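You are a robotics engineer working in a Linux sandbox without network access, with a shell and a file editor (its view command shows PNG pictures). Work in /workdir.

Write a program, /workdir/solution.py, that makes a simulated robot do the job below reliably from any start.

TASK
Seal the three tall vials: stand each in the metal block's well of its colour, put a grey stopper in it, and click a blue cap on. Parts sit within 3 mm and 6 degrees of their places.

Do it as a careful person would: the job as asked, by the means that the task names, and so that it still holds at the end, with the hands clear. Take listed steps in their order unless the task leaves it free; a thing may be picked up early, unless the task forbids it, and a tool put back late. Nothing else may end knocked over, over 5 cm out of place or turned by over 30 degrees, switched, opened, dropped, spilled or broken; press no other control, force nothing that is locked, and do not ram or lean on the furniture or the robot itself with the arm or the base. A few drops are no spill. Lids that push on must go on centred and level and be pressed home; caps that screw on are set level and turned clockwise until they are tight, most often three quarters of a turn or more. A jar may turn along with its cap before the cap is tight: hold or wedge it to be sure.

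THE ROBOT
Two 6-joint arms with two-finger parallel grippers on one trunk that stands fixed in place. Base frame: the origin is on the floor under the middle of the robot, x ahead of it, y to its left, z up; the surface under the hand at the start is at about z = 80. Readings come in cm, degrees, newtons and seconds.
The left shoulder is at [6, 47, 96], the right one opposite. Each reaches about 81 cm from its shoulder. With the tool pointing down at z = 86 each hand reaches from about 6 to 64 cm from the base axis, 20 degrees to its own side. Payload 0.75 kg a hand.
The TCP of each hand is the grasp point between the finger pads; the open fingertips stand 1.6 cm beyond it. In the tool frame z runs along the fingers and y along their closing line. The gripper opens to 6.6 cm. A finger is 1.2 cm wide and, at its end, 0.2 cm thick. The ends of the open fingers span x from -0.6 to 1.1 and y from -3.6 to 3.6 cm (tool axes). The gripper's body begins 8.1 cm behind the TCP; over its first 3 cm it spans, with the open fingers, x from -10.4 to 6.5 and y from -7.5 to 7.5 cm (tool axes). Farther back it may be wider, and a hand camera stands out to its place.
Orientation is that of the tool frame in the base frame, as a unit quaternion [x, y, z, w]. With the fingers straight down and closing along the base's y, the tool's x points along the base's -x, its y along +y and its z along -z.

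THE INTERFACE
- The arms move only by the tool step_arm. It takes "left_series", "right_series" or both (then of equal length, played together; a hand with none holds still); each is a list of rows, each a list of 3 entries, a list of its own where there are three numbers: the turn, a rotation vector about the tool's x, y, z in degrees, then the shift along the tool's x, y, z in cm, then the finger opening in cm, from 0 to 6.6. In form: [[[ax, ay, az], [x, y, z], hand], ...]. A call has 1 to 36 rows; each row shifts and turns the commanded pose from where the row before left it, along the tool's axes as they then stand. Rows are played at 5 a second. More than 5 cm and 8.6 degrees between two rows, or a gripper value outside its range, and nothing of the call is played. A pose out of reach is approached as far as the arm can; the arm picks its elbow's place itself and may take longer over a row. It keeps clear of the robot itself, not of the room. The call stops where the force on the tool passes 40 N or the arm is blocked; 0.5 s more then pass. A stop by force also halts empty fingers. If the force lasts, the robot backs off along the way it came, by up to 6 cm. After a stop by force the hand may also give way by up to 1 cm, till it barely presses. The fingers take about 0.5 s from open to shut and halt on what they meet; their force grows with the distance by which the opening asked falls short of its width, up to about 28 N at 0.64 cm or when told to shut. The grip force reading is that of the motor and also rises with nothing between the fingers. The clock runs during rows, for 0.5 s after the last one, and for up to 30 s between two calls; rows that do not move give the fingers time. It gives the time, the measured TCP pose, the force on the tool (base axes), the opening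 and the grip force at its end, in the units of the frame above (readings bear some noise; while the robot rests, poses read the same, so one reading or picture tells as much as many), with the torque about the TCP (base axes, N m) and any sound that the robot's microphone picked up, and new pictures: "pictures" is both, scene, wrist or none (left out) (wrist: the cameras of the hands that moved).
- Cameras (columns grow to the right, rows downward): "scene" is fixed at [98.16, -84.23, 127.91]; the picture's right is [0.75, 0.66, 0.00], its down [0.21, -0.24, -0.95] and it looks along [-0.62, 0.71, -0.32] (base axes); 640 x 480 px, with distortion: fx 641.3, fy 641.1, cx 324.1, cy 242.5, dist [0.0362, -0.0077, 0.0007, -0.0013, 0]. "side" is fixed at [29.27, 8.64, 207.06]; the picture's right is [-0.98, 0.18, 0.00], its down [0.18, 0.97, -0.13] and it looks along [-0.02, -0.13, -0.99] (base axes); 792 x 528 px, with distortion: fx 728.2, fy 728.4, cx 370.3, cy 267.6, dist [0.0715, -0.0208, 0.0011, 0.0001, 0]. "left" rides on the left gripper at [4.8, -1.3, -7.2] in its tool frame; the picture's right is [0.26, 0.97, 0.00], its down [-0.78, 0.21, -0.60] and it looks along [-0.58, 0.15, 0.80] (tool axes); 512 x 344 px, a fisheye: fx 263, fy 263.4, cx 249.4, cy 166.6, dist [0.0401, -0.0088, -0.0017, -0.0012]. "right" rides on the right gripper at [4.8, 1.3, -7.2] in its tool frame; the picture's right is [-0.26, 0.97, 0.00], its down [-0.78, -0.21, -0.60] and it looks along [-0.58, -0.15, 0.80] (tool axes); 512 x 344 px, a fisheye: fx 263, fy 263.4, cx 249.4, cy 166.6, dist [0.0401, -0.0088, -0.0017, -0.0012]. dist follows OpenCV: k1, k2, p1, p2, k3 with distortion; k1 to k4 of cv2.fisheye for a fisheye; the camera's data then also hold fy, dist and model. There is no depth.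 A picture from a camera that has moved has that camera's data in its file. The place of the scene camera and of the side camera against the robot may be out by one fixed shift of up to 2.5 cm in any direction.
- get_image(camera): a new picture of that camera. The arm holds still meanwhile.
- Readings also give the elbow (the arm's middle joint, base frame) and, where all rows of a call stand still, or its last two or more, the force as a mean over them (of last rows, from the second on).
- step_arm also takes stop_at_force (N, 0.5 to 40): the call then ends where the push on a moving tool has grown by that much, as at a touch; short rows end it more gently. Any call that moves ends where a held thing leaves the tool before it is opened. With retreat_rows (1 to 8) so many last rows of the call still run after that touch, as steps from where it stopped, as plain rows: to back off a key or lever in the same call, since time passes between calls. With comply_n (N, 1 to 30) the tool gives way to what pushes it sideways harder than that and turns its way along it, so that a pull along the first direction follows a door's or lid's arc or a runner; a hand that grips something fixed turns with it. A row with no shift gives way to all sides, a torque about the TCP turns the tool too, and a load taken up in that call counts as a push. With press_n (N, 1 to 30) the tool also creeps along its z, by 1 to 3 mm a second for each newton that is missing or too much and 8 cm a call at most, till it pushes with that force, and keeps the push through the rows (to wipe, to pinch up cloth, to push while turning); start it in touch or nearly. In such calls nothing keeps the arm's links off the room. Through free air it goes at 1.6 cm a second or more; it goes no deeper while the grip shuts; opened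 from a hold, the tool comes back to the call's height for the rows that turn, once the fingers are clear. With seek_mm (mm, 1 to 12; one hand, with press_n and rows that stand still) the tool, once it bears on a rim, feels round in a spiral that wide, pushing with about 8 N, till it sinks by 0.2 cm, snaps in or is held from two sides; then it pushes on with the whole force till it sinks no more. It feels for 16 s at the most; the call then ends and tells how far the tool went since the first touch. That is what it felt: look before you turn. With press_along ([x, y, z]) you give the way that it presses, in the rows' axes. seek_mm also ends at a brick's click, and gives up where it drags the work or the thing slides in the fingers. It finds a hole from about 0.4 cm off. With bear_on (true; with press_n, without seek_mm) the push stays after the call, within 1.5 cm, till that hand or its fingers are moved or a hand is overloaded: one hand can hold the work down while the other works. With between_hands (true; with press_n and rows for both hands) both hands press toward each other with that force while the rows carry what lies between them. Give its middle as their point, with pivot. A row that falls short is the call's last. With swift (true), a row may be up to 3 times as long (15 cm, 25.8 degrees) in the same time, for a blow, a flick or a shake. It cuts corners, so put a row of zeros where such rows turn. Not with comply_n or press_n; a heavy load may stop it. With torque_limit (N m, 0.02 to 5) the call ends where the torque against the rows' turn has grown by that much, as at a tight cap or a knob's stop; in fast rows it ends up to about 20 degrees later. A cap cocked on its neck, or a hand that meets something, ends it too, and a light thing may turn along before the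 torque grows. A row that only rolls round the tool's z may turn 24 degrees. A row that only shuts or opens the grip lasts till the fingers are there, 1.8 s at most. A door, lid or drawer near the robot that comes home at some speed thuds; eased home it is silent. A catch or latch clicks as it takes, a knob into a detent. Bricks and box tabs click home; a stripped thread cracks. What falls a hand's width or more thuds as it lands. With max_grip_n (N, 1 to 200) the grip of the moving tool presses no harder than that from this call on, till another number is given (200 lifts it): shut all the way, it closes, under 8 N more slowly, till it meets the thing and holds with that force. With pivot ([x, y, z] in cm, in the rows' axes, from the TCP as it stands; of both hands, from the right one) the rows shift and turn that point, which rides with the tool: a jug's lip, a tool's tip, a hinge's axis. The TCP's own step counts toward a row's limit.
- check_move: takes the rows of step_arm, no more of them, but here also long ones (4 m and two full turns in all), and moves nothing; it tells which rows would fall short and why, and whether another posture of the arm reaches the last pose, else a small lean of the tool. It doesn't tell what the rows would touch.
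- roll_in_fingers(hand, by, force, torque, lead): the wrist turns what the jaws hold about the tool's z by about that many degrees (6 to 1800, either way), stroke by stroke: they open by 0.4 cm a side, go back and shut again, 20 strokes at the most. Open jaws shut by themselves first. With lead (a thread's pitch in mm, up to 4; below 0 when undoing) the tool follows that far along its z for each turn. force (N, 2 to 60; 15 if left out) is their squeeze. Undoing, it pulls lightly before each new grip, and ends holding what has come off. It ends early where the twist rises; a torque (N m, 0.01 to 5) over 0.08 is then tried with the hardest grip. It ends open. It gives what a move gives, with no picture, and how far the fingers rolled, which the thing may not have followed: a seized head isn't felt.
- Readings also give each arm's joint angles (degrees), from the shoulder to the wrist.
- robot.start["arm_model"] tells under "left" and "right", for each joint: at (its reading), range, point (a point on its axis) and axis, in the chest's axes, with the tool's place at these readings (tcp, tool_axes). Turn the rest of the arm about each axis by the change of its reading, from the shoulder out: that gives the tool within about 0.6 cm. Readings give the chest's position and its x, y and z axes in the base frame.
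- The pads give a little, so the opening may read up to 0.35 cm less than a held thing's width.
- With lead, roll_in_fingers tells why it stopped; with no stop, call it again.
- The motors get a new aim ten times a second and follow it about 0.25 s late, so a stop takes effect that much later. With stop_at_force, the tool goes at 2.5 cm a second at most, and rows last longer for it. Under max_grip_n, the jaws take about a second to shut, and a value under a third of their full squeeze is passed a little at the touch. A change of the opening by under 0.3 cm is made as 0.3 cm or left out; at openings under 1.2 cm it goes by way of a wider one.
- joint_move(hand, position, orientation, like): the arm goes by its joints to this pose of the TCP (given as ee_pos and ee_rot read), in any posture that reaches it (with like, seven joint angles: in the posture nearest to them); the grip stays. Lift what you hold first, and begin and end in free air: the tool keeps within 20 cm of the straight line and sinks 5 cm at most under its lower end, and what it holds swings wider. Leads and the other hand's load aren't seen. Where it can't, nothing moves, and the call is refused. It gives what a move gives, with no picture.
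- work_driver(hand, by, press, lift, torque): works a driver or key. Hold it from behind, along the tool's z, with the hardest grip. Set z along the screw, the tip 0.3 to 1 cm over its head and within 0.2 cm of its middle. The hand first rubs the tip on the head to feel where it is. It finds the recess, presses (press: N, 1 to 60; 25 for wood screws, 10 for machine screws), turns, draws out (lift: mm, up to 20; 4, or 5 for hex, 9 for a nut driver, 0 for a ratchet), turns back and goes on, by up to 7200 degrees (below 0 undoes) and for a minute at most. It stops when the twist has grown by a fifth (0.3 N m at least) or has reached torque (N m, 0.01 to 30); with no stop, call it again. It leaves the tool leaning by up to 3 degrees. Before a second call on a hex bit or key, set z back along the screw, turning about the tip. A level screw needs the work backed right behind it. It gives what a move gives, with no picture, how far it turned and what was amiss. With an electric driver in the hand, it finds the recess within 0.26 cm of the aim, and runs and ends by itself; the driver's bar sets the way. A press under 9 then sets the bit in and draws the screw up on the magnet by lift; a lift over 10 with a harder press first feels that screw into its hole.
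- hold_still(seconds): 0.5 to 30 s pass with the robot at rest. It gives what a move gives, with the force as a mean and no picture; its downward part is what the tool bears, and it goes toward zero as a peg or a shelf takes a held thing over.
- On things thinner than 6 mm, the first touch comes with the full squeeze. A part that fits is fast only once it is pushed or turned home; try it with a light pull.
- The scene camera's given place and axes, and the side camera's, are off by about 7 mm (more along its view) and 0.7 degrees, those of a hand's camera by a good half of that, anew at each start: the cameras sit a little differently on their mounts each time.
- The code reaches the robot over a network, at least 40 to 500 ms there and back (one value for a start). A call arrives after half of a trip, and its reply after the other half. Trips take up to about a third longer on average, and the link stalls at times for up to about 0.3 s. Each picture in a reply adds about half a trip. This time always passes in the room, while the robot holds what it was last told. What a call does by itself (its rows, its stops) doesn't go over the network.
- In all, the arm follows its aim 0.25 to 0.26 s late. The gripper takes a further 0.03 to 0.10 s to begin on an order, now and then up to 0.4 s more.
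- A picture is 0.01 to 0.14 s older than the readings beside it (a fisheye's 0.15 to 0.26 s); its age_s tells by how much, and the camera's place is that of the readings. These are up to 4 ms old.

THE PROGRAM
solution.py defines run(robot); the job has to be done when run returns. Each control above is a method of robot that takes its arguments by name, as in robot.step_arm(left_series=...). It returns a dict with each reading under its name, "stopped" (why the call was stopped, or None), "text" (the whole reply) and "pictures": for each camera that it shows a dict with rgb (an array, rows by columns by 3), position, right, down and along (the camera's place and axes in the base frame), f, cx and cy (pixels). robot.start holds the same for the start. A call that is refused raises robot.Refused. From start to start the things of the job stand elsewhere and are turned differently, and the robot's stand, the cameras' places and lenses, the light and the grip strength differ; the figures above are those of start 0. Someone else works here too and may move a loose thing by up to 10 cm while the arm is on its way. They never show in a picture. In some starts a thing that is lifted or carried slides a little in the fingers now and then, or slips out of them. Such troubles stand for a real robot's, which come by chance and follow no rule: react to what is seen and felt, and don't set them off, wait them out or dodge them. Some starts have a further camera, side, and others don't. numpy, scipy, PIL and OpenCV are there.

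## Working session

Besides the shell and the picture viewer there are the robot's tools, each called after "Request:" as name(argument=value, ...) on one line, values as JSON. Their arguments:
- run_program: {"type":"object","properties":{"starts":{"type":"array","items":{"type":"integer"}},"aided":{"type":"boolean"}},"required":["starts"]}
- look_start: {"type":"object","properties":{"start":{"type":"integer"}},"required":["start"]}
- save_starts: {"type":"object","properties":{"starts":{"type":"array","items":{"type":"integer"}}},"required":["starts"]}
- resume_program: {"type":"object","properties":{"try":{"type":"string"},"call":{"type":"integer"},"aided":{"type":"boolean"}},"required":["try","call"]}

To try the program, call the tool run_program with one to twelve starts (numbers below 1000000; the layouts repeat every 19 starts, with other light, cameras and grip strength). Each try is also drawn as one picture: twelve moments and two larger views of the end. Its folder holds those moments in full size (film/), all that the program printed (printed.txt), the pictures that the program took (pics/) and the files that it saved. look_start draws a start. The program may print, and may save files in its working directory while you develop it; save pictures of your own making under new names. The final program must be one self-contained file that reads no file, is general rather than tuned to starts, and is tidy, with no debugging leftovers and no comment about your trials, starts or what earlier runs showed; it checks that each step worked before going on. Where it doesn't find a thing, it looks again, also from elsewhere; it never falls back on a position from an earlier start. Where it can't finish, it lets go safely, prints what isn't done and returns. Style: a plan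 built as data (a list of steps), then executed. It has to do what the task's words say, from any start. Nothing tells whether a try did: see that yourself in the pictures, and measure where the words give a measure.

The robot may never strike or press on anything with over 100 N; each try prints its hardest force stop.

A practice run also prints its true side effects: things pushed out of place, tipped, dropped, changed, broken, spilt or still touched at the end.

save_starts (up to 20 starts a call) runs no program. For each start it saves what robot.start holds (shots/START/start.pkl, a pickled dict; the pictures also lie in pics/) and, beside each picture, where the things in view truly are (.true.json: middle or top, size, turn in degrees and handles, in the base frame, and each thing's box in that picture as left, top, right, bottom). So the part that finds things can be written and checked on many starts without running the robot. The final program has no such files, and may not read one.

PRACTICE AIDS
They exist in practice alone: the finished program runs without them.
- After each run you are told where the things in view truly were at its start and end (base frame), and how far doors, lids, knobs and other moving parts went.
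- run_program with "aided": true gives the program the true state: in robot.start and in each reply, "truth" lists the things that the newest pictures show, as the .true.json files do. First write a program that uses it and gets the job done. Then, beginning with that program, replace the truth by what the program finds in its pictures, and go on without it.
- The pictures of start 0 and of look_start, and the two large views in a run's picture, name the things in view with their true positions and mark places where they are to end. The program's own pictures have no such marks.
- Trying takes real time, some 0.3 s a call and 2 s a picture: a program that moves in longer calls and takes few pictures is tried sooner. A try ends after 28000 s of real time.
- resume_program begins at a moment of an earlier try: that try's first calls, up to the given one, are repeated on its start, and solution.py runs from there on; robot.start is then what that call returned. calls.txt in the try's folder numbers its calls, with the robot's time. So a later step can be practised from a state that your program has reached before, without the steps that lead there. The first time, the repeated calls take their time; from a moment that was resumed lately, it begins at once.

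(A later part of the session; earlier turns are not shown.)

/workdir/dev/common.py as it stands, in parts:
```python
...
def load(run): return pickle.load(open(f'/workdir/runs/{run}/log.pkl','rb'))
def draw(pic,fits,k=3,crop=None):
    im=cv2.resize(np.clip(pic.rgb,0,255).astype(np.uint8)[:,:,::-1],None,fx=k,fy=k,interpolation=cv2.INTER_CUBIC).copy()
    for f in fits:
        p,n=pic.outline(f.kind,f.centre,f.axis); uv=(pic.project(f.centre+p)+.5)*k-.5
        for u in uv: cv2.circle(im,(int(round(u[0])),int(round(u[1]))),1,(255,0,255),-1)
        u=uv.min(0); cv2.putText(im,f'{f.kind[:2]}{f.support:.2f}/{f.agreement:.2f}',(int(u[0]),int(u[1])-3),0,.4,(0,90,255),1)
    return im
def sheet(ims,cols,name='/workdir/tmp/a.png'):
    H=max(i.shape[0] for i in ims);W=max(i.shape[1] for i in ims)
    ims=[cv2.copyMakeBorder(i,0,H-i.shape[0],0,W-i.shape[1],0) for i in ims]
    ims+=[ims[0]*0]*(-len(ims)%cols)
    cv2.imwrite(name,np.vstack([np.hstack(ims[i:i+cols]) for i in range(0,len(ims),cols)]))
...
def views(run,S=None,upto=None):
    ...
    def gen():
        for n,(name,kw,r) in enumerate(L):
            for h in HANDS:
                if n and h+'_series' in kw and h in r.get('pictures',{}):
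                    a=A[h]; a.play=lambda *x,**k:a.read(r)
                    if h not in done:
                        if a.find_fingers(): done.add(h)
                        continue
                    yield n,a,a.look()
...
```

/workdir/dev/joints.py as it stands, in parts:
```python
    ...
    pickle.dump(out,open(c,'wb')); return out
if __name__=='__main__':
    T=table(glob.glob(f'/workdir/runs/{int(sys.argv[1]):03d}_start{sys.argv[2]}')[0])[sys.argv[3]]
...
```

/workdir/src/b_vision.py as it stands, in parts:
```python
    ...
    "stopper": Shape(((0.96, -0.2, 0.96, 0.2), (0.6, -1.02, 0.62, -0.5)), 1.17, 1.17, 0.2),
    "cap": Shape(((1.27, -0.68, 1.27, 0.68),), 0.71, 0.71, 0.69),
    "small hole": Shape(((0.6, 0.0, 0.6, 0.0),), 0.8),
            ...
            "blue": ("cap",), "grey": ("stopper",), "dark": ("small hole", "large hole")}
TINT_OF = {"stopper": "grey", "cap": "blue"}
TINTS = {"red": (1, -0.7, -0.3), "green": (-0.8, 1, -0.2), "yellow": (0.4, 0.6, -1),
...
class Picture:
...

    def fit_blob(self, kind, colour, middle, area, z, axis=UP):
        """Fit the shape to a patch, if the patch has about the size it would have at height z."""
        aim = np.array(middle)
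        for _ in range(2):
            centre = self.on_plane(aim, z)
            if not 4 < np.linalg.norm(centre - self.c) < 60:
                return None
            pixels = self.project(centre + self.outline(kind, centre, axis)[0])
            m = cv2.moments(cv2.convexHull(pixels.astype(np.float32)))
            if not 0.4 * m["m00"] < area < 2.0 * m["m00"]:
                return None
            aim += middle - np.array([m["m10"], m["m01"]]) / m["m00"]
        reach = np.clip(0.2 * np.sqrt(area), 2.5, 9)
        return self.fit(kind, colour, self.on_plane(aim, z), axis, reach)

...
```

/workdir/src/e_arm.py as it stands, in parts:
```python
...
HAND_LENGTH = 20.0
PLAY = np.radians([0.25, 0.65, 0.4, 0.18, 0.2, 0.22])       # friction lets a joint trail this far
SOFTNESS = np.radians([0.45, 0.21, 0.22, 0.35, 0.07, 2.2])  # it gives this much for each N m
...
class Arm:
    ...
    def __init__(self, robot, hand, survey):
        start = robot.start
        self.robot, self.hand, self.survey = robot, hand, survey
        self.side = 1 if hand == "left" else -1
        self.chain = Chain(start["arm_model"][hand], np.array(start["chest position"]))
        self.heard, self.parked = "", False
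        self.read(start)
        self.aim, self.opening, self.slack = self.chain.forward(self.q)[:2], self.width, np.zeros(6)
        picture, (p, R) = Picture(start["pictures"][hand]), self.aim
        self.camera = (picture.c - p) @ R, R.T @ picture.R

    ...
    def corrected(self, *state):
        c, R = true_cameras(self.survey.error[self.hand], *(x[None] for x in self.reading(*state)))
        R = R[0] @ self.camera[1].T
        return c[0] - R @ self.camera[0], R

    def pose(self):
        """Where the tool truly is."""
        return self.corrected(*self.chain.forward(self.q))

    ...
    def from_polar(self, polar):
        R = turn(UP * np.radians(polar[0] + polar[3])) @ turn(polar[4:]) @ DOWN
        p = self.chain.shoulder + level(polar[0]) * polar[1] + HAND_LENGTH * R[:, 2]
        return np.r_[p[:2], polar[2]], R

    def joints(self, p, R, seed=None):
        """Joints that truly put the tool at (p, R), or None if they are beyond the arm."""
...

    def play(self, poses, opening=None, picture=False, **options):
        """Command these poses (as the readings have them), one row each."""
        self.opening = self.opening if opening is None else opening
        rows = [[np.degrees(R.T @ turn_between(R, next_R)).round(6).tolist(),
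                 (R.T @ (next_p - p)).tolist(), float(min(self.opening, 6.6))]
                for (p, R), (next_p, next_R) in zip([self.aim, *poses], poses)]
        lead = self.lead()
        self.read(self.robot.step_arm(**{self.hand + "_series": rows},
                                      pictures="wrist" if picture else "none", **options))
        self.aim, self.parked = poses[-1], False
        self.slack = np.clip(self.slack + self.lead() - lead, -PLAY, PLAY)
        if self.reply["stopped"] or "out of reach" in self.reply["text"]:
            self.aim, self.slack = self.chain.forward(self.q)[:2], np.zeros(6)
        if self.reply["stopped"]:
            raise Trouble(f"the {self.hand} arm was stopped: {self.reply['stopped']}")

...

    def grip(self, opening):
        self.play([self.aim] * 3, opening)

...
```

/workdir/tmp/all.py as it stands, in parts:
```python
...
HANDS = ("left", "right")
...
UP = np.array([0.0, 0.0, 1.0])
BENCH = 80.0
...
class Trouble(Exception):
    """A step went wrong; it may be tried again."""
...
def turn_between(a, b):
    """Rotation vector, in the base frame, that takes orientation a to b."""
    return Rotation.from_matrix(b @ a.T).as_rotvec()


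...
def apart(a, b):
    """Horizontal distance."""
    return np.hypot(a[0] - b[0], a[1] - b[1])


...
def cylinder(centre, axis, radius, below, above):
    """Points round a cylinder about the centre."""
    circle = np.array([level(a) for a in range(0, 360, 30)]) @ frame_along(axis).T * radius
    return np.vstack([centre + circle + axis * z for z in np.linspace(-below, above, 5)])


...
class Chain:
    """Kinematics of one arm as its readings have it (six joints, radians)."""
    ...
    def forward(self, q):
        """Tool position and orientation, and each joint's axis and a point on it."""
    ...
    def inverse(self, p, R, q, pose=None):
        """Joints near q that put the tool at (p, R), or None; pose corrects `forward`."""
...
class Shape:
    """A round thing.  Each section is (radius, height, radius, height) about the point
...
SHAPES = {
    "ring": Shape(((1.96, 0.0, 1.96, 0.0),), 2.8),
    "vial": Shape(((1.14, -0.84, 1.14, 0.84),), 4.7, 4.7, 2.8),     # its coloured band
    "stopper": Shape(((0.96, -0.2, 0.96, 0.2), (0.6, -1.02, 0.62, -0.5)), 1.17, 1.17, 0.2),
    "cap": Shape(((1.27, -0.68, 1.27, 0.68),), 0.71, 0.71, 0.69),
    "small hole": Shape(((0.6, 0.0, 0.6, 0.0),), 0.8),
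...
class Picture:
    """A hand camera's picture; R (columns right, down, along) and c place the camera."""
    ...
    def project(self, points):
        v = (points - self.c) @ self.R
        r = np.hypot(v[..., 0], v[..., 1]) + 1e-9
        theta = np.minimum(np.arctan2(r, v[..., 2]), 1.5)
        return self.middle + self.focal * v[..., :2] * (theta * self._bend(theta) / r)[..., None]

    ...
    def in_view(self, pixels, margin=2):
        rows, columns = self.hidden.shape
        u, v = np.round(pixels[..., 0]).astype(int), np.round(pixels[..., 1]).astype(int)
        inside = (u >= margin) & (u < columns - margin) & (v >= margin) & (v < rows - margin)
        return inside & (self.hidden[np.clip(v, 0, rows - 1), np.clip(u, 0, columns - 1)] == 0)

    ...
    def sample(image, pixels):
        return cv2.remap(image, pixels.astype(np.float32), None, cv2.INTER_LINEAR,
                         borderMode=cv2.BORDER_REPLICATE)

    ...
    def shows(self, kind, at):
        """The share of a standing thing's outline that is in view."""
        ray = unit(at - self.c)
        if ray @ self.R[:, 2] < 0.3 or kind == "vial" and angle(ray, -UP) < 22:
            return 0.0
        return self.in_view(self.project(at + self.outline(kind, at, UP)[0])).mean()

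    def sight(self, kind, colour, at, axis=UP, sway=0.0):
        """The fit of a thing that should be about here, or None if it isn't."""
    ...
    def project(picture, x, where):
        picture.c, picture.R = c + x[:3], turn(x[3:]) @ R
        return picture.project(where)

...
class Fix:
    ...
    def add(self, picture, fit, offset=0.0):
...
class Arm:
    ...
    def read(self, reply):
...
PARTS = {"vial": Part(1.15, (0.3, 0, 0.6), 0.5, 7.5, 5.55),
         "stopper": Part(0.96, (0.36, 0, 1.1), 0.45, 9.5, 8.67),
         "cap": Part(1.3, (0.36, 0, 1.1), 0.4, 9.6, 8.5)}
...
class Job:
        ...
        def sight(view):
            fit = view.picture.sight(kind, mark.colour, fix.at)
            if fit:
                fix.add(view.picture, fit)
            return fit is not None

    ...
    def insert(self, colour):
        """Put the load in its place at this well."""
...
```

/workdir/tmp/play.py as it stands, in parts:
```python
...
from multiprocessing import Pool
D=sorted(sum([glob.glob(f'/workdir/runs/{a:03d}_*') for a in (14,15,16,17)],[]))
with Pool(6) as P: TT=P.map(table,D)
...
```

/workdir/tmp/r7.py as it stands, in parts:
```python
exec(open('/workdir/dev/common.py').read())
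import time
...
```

```bash
cd /workdir && cat > tmp/play4.py <<'E'
import sys; sys.path.insert(0,'/workdir/dev')
from joints import *
D,TT=pickle.load(open('/workdir/tmp/tt.pkl','rb'))
P=np.array([.3,.8,.5,.15,.15,.27])
O=[];Z=[]
for d,T in list(zip(D,TT))[-8:]:
    L=pickle.load(open(d+'/log.pkl','rb'))
    for h in HANDS:
        r=T[h]; s=np.zeros(6); pe=None
        for a,b in zip(r,r[1:]):
            path=np.degrees(np.vstack([a['qc'],b['path']])); dc=path[-1]-path[0]; dq=np.degrees(b['q']-a['q'])
            sim=s
            for x in np.diff(path,axis=0): sim=np.clip(sim+x,-P,P)
            dr=(np.array(L[b['n']][2][h+'_joint angles'])-L[a['n']][2][h+'_joint angles'])[Chain.USED]
            ok=b['rows']<=3 and abs(dc).max()<4 and b['F'][2]<4.2 and b['p'][2]>82.6 and abs(b['w']-a['w'])<.1
            e=dq-(dc-(sim-s))
            if ok and abs(dc).max()>.05:
                O.append(np.r_[e,dr-dq,(pe if pe is not None else e*np.nan)]); pe=e
            elif ok: Z.append(np.r_[e*np.sign(s),abs(s)/P])
            else: pe=None
            s=sim
O=np.array(O);Z=np.array(Z)
print('err',O[:,:6].std(0),'reading-mine',O[:,6:12].std(0)); print(np.corrcoef(O[:,:6].T))
m=~np.isnan(O[:,12]); print('lag corr',[np.corrcoef(O[m,j],O[m,12+j])[0,1].round(2) for j in range(6)])
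print('corr with reading diff',[np.corrcoef(O[:,j],O[:,6+j])[0,1].round(2) for j in range(6)])
print('still calls',Z[:,:6].mean(0),Z[:,:6].std(0))
E
python3 tmp/play4.py
```

```text
err [0.1  0.17 0.33 1.03 0.26 1.05] reading-mine [0.04 0.07 0.11 0.24 0.11 0.25]
[[ 1.   -0.13 -0.03  0.11 -0.3  -0.09]
 [-0.13  1.   -0.42 -0.08  0.46  0.08]
 [-0.03 -0.42  1.   -0.07 -0.6   0.06]
 [ 0.11 -0.08 -0.07  1.   -0.39 -1.  ]
 [-0.3   0.46 -0.6  -0.39  1.    0.38]
 [-0.09  0.08  0.06 -1.    0.38  1.  ]]
lag corr [np.float64(0.09), np.float64(0.21), np.float64(-0.08), np.float64(0.82), np.float64(0.1), np.float64(0.68)]
corr with reading diff [np.float64(-0.17), np.float64(-0.26), np.float64(-0.31), np.float64(0.72), np.float64(-0.41), np.float64(0.7)]
still calls [0.01 0.05 0.11 0.04 0.07 0.06] [0.04 0.07 0.12 0.14 0.11 0.15]
```

```bash
cd /workdir && cat > dev/stack.py <<'E'
# how well are the parts in a well told from a picture?
exec(open('/workdir/dev/common.py').read())
SHAPES['flange']=Shape(((0.96,-0.2,0.96,0.2),),8.67)
def cases(runs):
    for d in sorted(sum([glob.glob(f'/workdir/runs/{a:03d}_*') for a in runs],[])):
        if not os.path.exists(d+'/sights.pkl'): continue
        L=pickle.load(open(d+'/log.pkl','rb')); done=set()
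        for s in pickle.load(open(d+'/sights.pkl','rb')):
            n=s['n']; r=L[n][2]
            if n in done or not r.get('truth'): continue
            if not(s['kind']=='ring' or (s['kind']!='ring' and abs(s['at'][2]-80-PARTS[s['kind']].seat)<.2 and not any('load' in k for k in s) and r[list(r['pictures'])[0]+'_width']>3)): continue
            done.add(n)
            pic=Picture(list(r['pictures'].values())[0]); pic.c,pic.R=s['c'],s['R']; pic.hidden=np.unpackbits(s['hidden']).reshape(pic.hidden.shape)
            at=np.r_[s['at'][:2],s['at'][2]+(0 if s['kind']=='ring' else 2.8-PARTS[s['kind']].seat)]
            has={k:any(nm in t['name'] and apart(t['centre'],at)<1.6 and abs(t['centre'][2]-z)<.25 for t in r['truth']) for k,nm,z in (('stopper','rubber',88.2),('cap','snap',88.5))}
            yield d.split('/')[-1],n,pic,at,has
if __name__=='__main__':
    O=[];ims=[]
    for d,n,pic,at,has in cases([15,17]):
        if has['cap']: continue
        x=at+UP*(8.67-2.8); sh=pic.shows('flange',x)
        if sh<.5: continue
        f=pic.sight('flange','grey',x)
        c=f.centre if f else x
        disc=np.vstack([cylinder(c+UP*.2,UP,r,0,0)[:12] for r in (.2,.45,.7)]); uv=pic.project(disc); v=pic.in_view(uv)
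        g=pic.sample(pic.rgb,uv[v][None])[0]
        O.append([has['stopper'],sh,f.agreement if f else 0,(g.std(0)/g.mean()).max(),g.mean(),np.linalg.norm(x-pic.c),(f.centre-x)[2] if f else 9])
        if (has['stopper'] and (not f or O[-1][3]>.06)) or (not has['stopper'] and O[-1][3]<.12):
            u=pic.project(x).astype(int); im=draw(pic,[f] if f else [],2); im=cv2.copyMakeBorder(im,90,90,90,90,0)[2*u[1]:2*u[1]+180,2*u[0]:2*u[0]+180].copy(); cv2.putText(im,f'{d[9:]}#{n} {int(has["stopper"])} {O[-1][3]:.2f}',(2,12),0,.45,(0,0,255),1); ims.append(im)
    O=np.array(O,float)
    for k in (0,1):
        o=O[O[:,0]==k]; print('stopper',k,len(o),'fitted',(o[:,2]>0).sum(),'agree',np.percentile(o[o[:,2]>0,2],[0,10,50,90,100]),'unevenness',np.percentile(o[:,3],[0,5,25,50,75,95,100]),'grey',np.percentile(o[:,4],[0,5,50,95,100]),'dz',np.percentile(o[o[:,2]>0,6],[0,10,50,90,100]))
    sheet(ims[:27],9); print(len(ims))
E
time python3 dev/stack.py
```

```text
Traceback (most recent call last):
  File "/workdir/dev/stack.py", line 26, in <module>
    g=pic.sample(pic.rgb,uv[v][None])[0]
      ~~~~~~~~~~^^^^^^^^^^^^^^^^^^^^^
  File "/workdir/tmp/all.py", line 210, in sample
    return cv2.remap(image, pixels.astype(np.float32), None, cv2.INTER_LINEAR,
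           ~~~~~~~~~^^^^^^^^^^^^^^^^^^^^^^^^^^^^^^^^^^^^^^^^^^^^^^^^^^^^^^^^^^
cv2.error: OpenCV(4.12.0) /io/opencv/modules/imgproc/src/imgwarp.cpp:1703: error: (-215:Assertion failed) !_map1.empty() in function 'remap'


real	0m3.077s
user	0m3.069s
sys	0m0.187s
```

View /workdir/tmp/a.png

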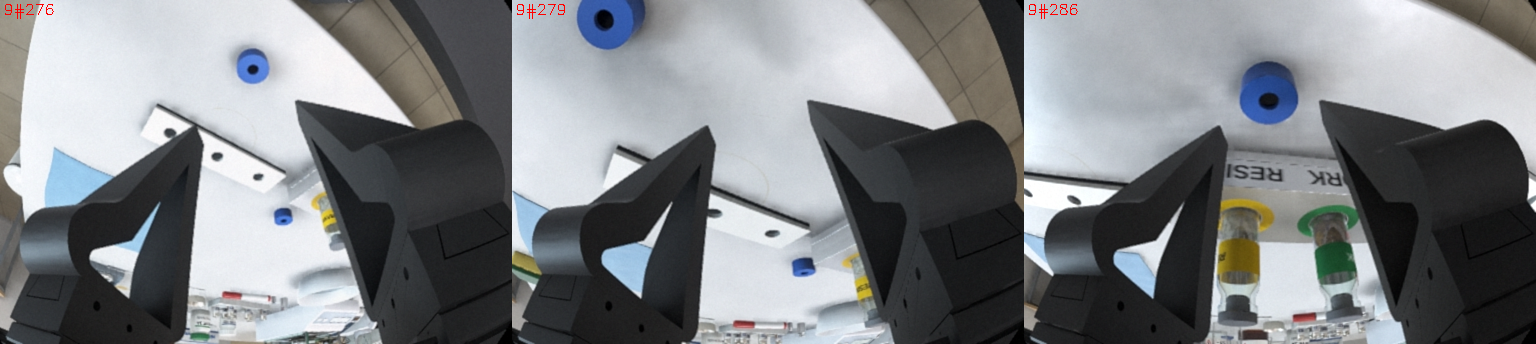

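```bash
cd /workdir && sed -i 's/        g=pic.sample(pic.rgb,uv\[v\]\[None\])\[0\]/        if v.sum()<15: continue\n        g=pic.sample(pic.rgb,uv[v][None])[0]/' dev/stack.py && time python3 dev/stack.py
```

```text
stopper 0 63 fitted 21 agree [0.56 0.56 0.63 0.78 0.84] unevenness [0.01 0.02 0.06 0.16 0.27 0.39 0.46] grey [ 74.78  95.64 150.61 215.89 220.  ] dz [-0.85 -0.73 -0.41  0.38  0.71]
stopper 1 35 fitted 33 agree [0.59 0.65 0.83 1.   1.  ] unevenness [0.01 0.01 0.02 0.03 0.05 0.08 0.32] grey [ 74.64  82.09 111.8  150.76 173.85] dz [-0.43 -0.06  0.06  0.16  0.27]
33
real	0m12.594s
user	0m12.524s
sys	0m0.305s
```

View /workdir/tmp/a.png

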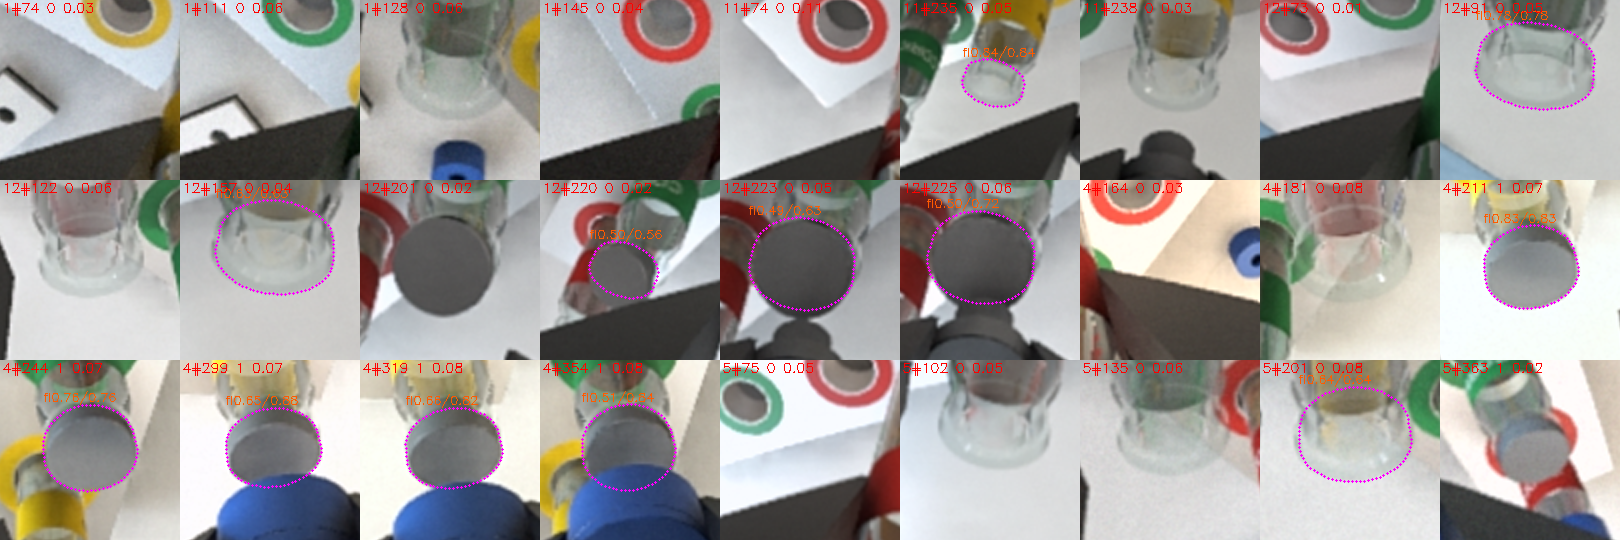

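```bash
cd /workdir && python3 - <<'E'
exec(open('/workdir/dev/common.py').read())
L=load('017_start12')
for n in (182,201,220,225,231,len(L)-3):
    while not L[n][2].get('truth'): n-=1
    print(n,[(t['name'][:14],t['centre'],t.get('tilt'),t.get('size')) for t in L[n][2]['truth'] if apart(t['centre'],[48.6,1.7])<1.5 and 'block' not in t['name']])
print(L[201][2]['truth'][0])
E
```

```text
182 [('cork headspace', [48.6, 1.7, 84.6], 0, [2.3, 2.3, 7.5]), ('rubber stopper', [48.7, 1.6, 89.9], 1, [1.9, 1.9, 1.4])]
201 [('cork headspace', [48.5, 1.7, 84.6], 0, [2.3, 2.3, 7.5]), ('rubber stopper', [48.4, 1.8, 88.7], 31, [1.9, 1.9, 1.4])]
220 [('cork headspace', [48.5, 1.7, 84.6], 0, [2.3, 2.3, 7.5]), ('rubber stopper', [48.4, 1.8, 88.7], 31, [1.9, 1.9, 1.4])]
225 [('rubber stopper', [48.7, 1.4, 90.2], 1, [1.9, 1.9, 1.4]), ('cork headspace', [48.4, 1.8, 84.7], 2, [2.3, 2.3, 7.5]), ('rubber stopper', [48.3, 1.9, 88.6], 20, [1.9, 1.9, 1.4])]
231 [('cork headspace', [48.6, 1.7, 84.6], 0, [2.3, 2.3, 7.5]), ('rubber stopper', [48.6, 1.7, 88.2], 0, [1.9, 1.9, 1.4])]
269 [('rubber stopper', [48.6, 1.6, 89.6], 1, [1.9, 1.9, 1.4]), ('cork headspace', [48.6, 1.7, 84.6], 0, [2.3, 2.3, 7.5]), ('rubber stopper', [48.6, 1.6, 88.2], 0, [1.9, 1.9, 1.4])]
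{'name': 'sealing block', 'centre': [48.6, 1.7, 81.4], 'size': [18.0, 6.0, 2.8], 'yaw': 76.0, 'tilt': 0, 'foot_top_z': [80.0, 82.8]}
```

```bash
cd /workdir && cp -r src src_v1 && python3 - <<'E'
s=open('src/e_arm.py').read()
s=s.replace("PLAY = np.radians([0.25, 0.65, 0.4, 0.18, 0.2, 0.22])       # friction lets a joint trail this far",
"PLAY = np.radians([0.3, 0.8, 0.5, 0.15, 0.15, 0.27])        # friction lets a joint trail this far")
s=s.replace("""        self.aim, self.opening, self.slack = self.chain.forward(self.q)[:2], self.width, np.zeros(6)
        picture, (p, R) = Picture(start["pictures"][hand]), self.aim
""","""        self.aim, self.opening, self.slack = self.q, self.width, np.zeros(6)
        picture, (p, R) = Picture(start["pictures"][hand]), self.chain.forward(self.q)[:2]
""")
a=s.index("    def play(self"); b=s.index("    def grip(self")
s=s[:a]+'''    def play(self, path, opening=None, picture=False):
        """Command these joint angles, one row each."""
        self.opening = self.opening if opening is None else opening
        poses = [self.chain.forward(q)[:2] for q in [self.aim, *path]]
        rows = [[np.degrees(R.T @ turn_between(R, next_R)).round(6).tolist(),
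                 (R.T @ (next_p - p)).tolist(), float(min(self.opening, 6.6))]
                for (p, R), (next_p, next_R) in zip(poses, poses[1:])]
        try:
            self.read(self.robot.step_arm(**{self.hand + "_series": rows},
                                          pictures="wrist" if picture else "none"))
        except self.robot.Refused as refusal:
            raise Trouble(f"the {self.hand} arm refused a move: {refusal}") from refusal
        self.parked = False
        for q in path:
            self.aim, self.slack = q, np.clip(self.slack + q - self.aim, -PLAY, PLAY)
        if self.reply["stopped"] or "out of reach" in self.reply["text"]:
            self.aim, self.slack = self.q, np.zeros(6)
        if self.reply["stopped"]:
            raise Trouble(f"the {self.hand} arm was stopped: {self.reply['stopped']}")

    def sweep(self, p, R, opening=None, pace=3.0):
        """Move through free air to (p, R), round the shoulder, so that a load stays upright."""
        first, goal = self.polar(*self.corrected(*self.chain.forward(self.aim))), self.polar(p, R)
        rough = [self.from_polar(x) for x in np.linspace(first, goal, 9)]
        rows = 8 * max(max(np.linalg.norm(b[0] - a[0]) / pace,
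                           np.degrees(np.linalg.norm(turn_between(a[1], b[1]))) / 6.5)
                       for a, b in zip(rough, rough[1:]))
        path = [self.aim]
        for polar in np.linspace(first, goal, int(rows) + 2)[1:]:
            path.append(self.joints(*self.from_polar(polar), path[-1]))
            if path[-1] is None:
                raise Trouble("a place is out of reach")
        for i in range(1, len(path), 36):
            self.play(path[i:i + 36], opening)

    def park(self, tilt=np.zeros(3)):
        if not self.parked:
            self.sweep(*self.from_polar(np.r_[14 * self.side, 13, BENCH + 24, 0, tilt]), pace=4.0)
            self.parked = True

    def levers(self, point):
        """How the joints shift the tool's point, and how a shift of the tool turns the joints."""
        here, facing, axes, points = self.chain.forward(self.q)
        to_joints = np.linalg.pinv(np.vstack([np.cross(axes, here - points).T, axes.T]))[:, :3]
        return np.cross(axes, here + facing @ point - points).T, to_joints

    def step(self, target, point, pace=1.0):
        """Bring the tool's point straight to the target, with each joint's command ahead by its
        play.  A small shift sideways is left to the wrist, which has the least play."""
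        (p, R), miss = self.pose(), target - self.at(point)
        levers, swing = self.levers(point)[0], np.zeros(6)
        if np.hypot(*miss[:2]) < 0.6 and np.linalg.svd(levers[:2, 3:5])[1].min() > 10:
            swing[3:5] = np.linalg.solve(levers[:2, 3:5], miss[:2])
            miss = miss - levers @ swing
        q, slack, moved, path = self.q, self.slack, np.zeros(6), []
        for share in np.linspace(0, 1, int(np.linalg.norm(miss) / pace) + 3)[1:]:
            q = self.chain.inverse(p + miss * share, R, q, self.corrected)
            if q is None:
                raise Trouble("a place is out of reach")
            more = q - self.q + swing * share - moved
            worth = np.abs(more) > 0.1 * PLAY
            moved, slack = moved + more * worth, np.where(worth, np.sign(more) * PLAY, slack)
            path.append(self.aim - self.slack + moved + slack)
        self.play(path)

    def settle(self, target, point, height_within):
        """Step till the tool's point rests at the target."""
        for tries in range(6):
            here = self.at(point)
            level_enough = abs(here[2] - target[2]) < height_within
            if level_enough and apart(here, target) < 0.07 + 0.015 * tries:
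                break
            self.step(np.r_[target[:2], here[2] if level_enough else target[2]], point)

    def lower(self, target, point, steer=True):
        """Let the tool's point down to the target in short steps; stop where it bears on something."""
        here, free = self.at(point), 3.5
        for _ in range(int((here[2] - target[2]) / 0.3) + 5):
            if here[2] < target[2] + 0.1:
                break
            aim = target if steer else here
            self.step(np.r_[aim[:2], max(here[2] - 0.35, target[2])], point)
            before, here = here, self.at(point)
            if before[2] - here[2] > 0.25:
                free = min(max(free, self.push), 6.0)
            elif self.push > free + 3.5:
                break
        return here[2]

    def press(self, point, limit, give):
        """Push straight down at the tool's point, ever harder, till something snaps, the force
        is at its limit or the point has sunk by `give`; then ease off."""
        rest, slack, spot = self.aim, self.slack, self.at(point)
        for _ in range(14):
            drift = self.at(point) - spot
            if "snap" in self.heard or self.push > limit or drift[2] < -give:
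                break
            to_point, to_joints = self.levers(point)
            more = SOFTNESS * (-0.04 * UP @ to_point) - to_joints @ (drift * [0.8, 0.8, 0])
            self.play(np.linspace(self.aim, self.aim + more, 5)[1:])
        self.play(np.linspace(self.aim, rest, 5)[1:])
        self.slack = slack

'''+s[b:]
open('src/e_arm.py','w').write(s)

s=open('src/b_vision.py').read()
s=s.replace('''    "cap": Shape(''','''    "flange": Shape(((0.96, -0.2, 0.96, 0.2),), 8.67),              # of a stopper in its vial
    "cap": Shape(''')
s=s.replace('TINT_OF = {"stopper": "grey", "cap": "blue"}','TINT_OF = {"stopper": "grey", "flange": "grey", "cap": "blue"}')
s=s.replace('''    def fit_blob(self''','''    def shade_at(self, centre):
        """How light the picture is round this point, against the bench near by."""
        pixels = self.project(cylinder(centre, UP, 0.45, 0, 0))
        return np.median(self.sample(self.shade, pixels[None]))

    def fit_blob(self''')
open('src/b_vision.py','w').write(s)
E
cat > tmp/st2.py <<'E'
__name__='x'
exec(open('/workdir/dev/stack.py').read())
O=[]
for d,n,pic,at,has in cases([15,17]):
    if has['cap']: continue
    x=at+UP*(8.67-2.8); sh=pic.shows('flange',x)
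    if sh<.7 or '12'==d[-2:] and n>195: continue
    f=pic.sight('flange','grey',x); c=f.centre if f else x
    uv=pic.project(cylinder(c+UP*.2,UP,.45,0,0)); g=np.median(pic.sample(pic.rgb.mean(2),uv[None]))
    O.append([has['stopper'],f.agreement if f else 0,pic.shade_at(c+UP*.2),g/np.percentile(pic.rgb.mean(2),75),np.median(pic.sample(pic.plain.astype(np.uint8),uv[None])),np.linalg.norm(x-pic.c),apart(c,x)])
O=np.array(O,float)
for k in (0,1):
    o=O[(O[:,0]==k)&((O[:,1]>0)|k)]; print(k,len(o)); print(o[np.argsort(o[:,5])][:,1:].T)
E
python3 tmp/st2.py
```

```text
0 75
[[ 0.    0.    0.    0.    0.    0.    0.    0.    0.    0.    0.    0.    0.    0.    0.    0.    0.    0.    0.    0.    0.    0.    0.    0.    0.    0.    0.    0.    0.    0.    0.    0.
   0.    0.    0.    0.    0.    0.    0.    0.    0.    0.    0.    0.    0.    0.    0.    0.    0.    0.    0.    0.    0.    0.    0.    0.    0.    0.    0.    0.    0.    0.    0.    0.
   0.    0.    0.    0.    0.    0.    0.    0.    0.    0.    0.  ]
 [ 0.6   0.6   0.6   0.6   0.6   0.6   0.6   0.6   0.6   0.6   0.6   0.82  0.82  0.82  0.82  0.82  0.82  0.82  0.82  0.82  0.82  0.82  0.82  0.82  0.82  0.82  0.82  0.82  0.82  0.82  0.82  0.82
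   0.82  0.82  0.82  0.82  0.82  0.82  0.82  0.82  0.82  0.82  0.82  0.82  0.82  0.82  0.82  0.82  0.82  0.82  0.82  0.82  0.82  0.82  0.82  0.82  0.82  0.82  0.82  0.82  0.82  0.82  0.82  0.82
   0.82  0.82  0.82  0.82  0.82  0.82  0.82  0.82  0.82  0.82  0.82]
 [ 0.65  0.65  0.65  0.65  0.65  0.65  0.65  0.65  0.65  0.65  0.65  0.98  0.98  0.98  0.98  0.98  0.98  0.98  0.98  0.98  0.98  0.98  0.98  0.98  0.98  0.98  0.98  0.98  0.98  0.98  0.98  0.98
   0.98  0.98  0.98  0.98  0.98  0.98  0.98  0.98  0.98  0.98  0.98  0.98  0.98  0.98  0.98  0.98  0.98  0.98  0.98  0.98  0.98  0.98  0.98  0.98  0.98  0.98  0.98  0.98  0.98  0.98  0.98  0.98
   0.98  0.98  0.98  0.98  0.98  0.98  0.98  0.98  0.98  0.98  0.98]
 [ 1.    1.    1.    1.    1.    1.    1.    1.    1.    1.    1.    1.    1.    1.    1.    1.    1.    1.    1.    1.    1.    1.    1.    1.    1.    1.    1.    1.    1.    1.    1.    1.
   1.    1.    1.    1.    1.    1.    1.    1.    1.    1.    1.    1.    1.    1.    1.    1.    1.    1.    1.    1.    1.    1.    1.    1.    1.    1.    1.    1.    1.    1.    1.    1.
   1.    1.    1.    1.    1.    1.    1.    1.    1.    1.    1.  ]
 [ 9.43  9.43  9.43  9.43  9.43  9.43  9.43  9.43  9.43  9.43  9.43 19.11 19.11 19.11 19.11 19.11 19.11 19.11 19.11 19.11 19.11 19.11 19.11 19.11 19.11 19.11 19.11 19.11 19.11 19.11 19.11 19.11
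  19.11 19.11 19.11 19.11 19.11 19.11 19.11 19.11 19.11 19.11 19.11 19.11 19.11 19.11 19.11 19.11 19.11 19.11 19.11 19.11 19.11 19.11 19.11 19.11 19.11 19.11 19.11 19.11 19.11 19.11 19.11 19.11
  19.11 19.11 19.11 19.11 19.11 19.11 19.11 19.11 19.11 19.11 19.11]
 [ 0.    0.    0.    0.    0.    0.    0.    0.    0.    0.    0.    0.    0.    0.    0.    0.    0.    0.    0.    0.    0.    0.    0.    0.    0.    0.    0.    0.    0.    0.    0.    0.
   0.    0.    0.    0.    0.    0.    0.    0.    0.    0.    0.    0.    0.    0.    0.    0.    0.    0.    0.    0.    0.    0.    0.    0.    0.    0.    0.    0.    0.    0.    0.    0.
   0.    0.    0.    0.    0.    0.    0.    0.    0.    0.    0.  ]]
1 75
[[ 0.    0.    0.    0.    0.    0.    0.    0.    0.    0.    0.    0.    0.    0.    0.    0.    0.    0.    0.    0.    0.    0.    0.    0.    0.    0.    0.    0.    0.    0.    0.    0.
   0.    0.    0.    0.    0.    0.    0.    0.    0.    0.    0.    0.    0.    0.    0.    0.    0.    0.    0.    0.    0.    0.    0.    0.    0.    0.    0.    0.    0.    0.    0.    0.
   0.    0.    0.    0.    0.    0.    0.    0.    0.    0.    0.  ]
 [ 0.6   0.6   0.6   0.6   0.6   0.6   0.6   0.6   0.6   0.6   0.6   0.6   0.6   0.6   0.6   0.6   0.6   0.6   0.6   0.6   0.6   0.6   0.6   0.6   0.6   0.6   0.6   0.6   0.82  0.82  0.82  0.82
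   0.82  0.82  0.82  0.82  0.82  0.82  0.82  0.82  0.82  0.82  0.82  0.82  0.82  0.82  0.82  0.82  0.82  0.82  0.82  0.82  0.82  0.82  0.82  0.82  0.82  0.82  0.82  0.82  0.82  0.82  0.82  0.82
   0.82  0.82  0.82  0.82  0.82  0.82  0.82  0.82  0.82  0.82  0.82]
 [ 0.65  0.65  0.65  0.65  0.65  0.65  0.65  0.65  0.65  0.65  0.65  0.65  0.65  0.65  0.65  0.65  0.65  0.65  0.65  0.65  0.65  0.65  0.65  0.65  0.65  0.65  0.65  0.65  0.98  0.98  0.98  0.98
   0.98  0.98  0.98  0.98  0.98  0.98  0.98  0.98  0.98  0.98  0.98  0.98  0.98  0.98  0.98  0.98  0.98  0.98  0.98  0.98  0.98  0.98  0.98  0.98  0.98  0.98  0.98  0.98  0.98  0.98  0.98  0.98
   0.98  0.98  0.98  0.98  0.98  0.98  0.98  0.98  0.98  0.98  0.98]
 [ 1.    1.    1.    1.    1.    1.    1.    1.    1.    1.    1.    1.    1.    1.    1.    1.    1.    1.    1.    1.    1.    1.    1.    1.    1.    1.    1.    1.    1.    1.    1.    1.
   1.    1.    1.    1.    1.    1.    1.    1.    1.    1.    1.    1.    1.    1.    1.    1.    1.    1.    1.    1.    1.    1.    1.    1.    1.    1.    1.    1.    1.    1.    1.    1.
   1.    1.    1.    1.    1.    1.    1.    1.    1.    1.    1.  ]
 [ 9.43  9.43  9.43  9.43  9.43  9.43  9.43  9.43  9.43  9.43  9.43  9.43  9.43  9.43  9.43  9.43  9.43  9.43  9.43  9.43  9.43  9.43  9.43  9.43  9.43  9.43  9.43  9.43 19.11 19.11 19.11 19.11
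  19.11 19.11 19.11 19.11 19.11 19.11 19.11 19.11 19.11 19.11 19.11 19.11 19.11 19.11 19.11 19.11 19.11 19.11 19.11 19.11 19.11 19.11 19.11 19.11 19.11 19.11 19.11 19.11 19.11 19.11 19.11 19.11
  19.11 19.11 19.11 19.11 19.11 19.11 19.11 19.11 19.11 19.11 19.11]
 [ 0.    0.    0.    0.    0.    0.    0.    0.    0.    0.    0.    0.    0.    0.    0.    0.    0.    0.    0.    0.    0.    0.    0.    0.    0.    0.    0.    0.    0.    0.    0.    0.
   0.    0.    0.    0.    0.    0.    0.    0.    0.    0.    0.    0.    0.    0.    0.    0.    0.    0.    0.    0.    0.    0.    0.    0.    0.    0.    0.    0.    0.    0.    0.    0.
   0.    0.    0.    0.    0.    0.    0.    0.    0.    0.    0.  ]]
```

```bash
cd /workdir && sed -i 's/    o=O\[(O\[:,0\]==k)&((O\[:,1\]>0)|k)\];.*/    o=O[(O[:,0]==k)\&((O[:,1]>0)|bool(k))]; print(k,len(o),"rows: agree shade rel plain dist off"); print(np.percentile(o[:,1:],[0,5,25,50,75,95,100],axis=0).T); print(np.sort(o[o[:,5]<12,1]))/' tmp/st2.py && python3 tmp/st2.py
```

```text
0 11 rows: agree shade rel plain dist off
[[ 0.56  0.59  0.63  0.65  0.74  0.82  0.84]
 [ 0.61  0.63  0.69  0.81  0.88  0.92  0.93]
 [ 0.65  0.66  0.68  0.83  0.95  1.    1.02]
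 [ 1.    1.    1.    1.    1.    1.    1.  ]
 [ 8.26  8.38  8.55  9.4  15.12 16.08 16.92]
 [ 0.07  0.07  0.13  0.21  0.3   0.41  0.48]]
[0.62 0.62 0.63 0.64 0.65 0.78 0.79]
1 28 rows: agree shade rel plain dist off
[[ 0.    0.23  0.76  0.87  0.94  1.    1.  ]
 [ 0.43  0.44  0.51  0.57  0.62  0.67  0.7 ]
 [ 0.44  0.45  0.52  0.58  0.63  0.67  0.71]
 [ 0.    1.    1.    1.    1.    1.    1.  ]
 [10.51 10.85 11.23 11.65 12.17 14.34 16.19]
 [ 0.    0.01  0.03  0.08  0.15  0.2   0.21]]
[0.   0.64 0.75 0.75 0.76 0.76 0.78 0.82 0.83 0.87 0.88 0.9  0.9  0.9  0.93 0.94 0.96 1.   1.   1.  ]
```

```bash
cd /workdir && python3 - <<'E'
s=open('src/b_vision.py').read()
a=s.index("    def shade_at"); b=s.index("    def fit_blob")
s=s[:a]+'''    def opaque(self, centre):
        """Whether a level disc about this point is all darker than the bench, unlike glass."""
        pixels = self.project(cylinder(centre, UP, 0.7, 0, 0))
        return np.percentile(self.sample(self.shade, pixels[None]), 80) < 0.78

'''+s[b:]
open('src/b_vision.py','w').write(s)
E
sed -i 's/pic.shade_at(c+UP\*.2)/np.percentile(pic.sample(pic.shade,pic.project(cylinder(c+UP*.2,UP,.7,0,0))[None]),80)/' tmp/st2.py && python3 tmp/st2.py | grep -A2 rows
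```

```text
0 11 rows: agree shade rel plain dist off
[[ 0.56  0.59  0.63  0.65  0.74  0.82  0.84]
 [ 0.74  0.78  0.86  0.88  0.9   0.93  0.94]
--
1 28 rows: agree shade rel plain dist off
[[ 0.    0.23  0.76  0.87  0.94  1.    1.  ]
 [ 0.46  0.49  0.54  0.6   0.64  0.7   0.71]
```

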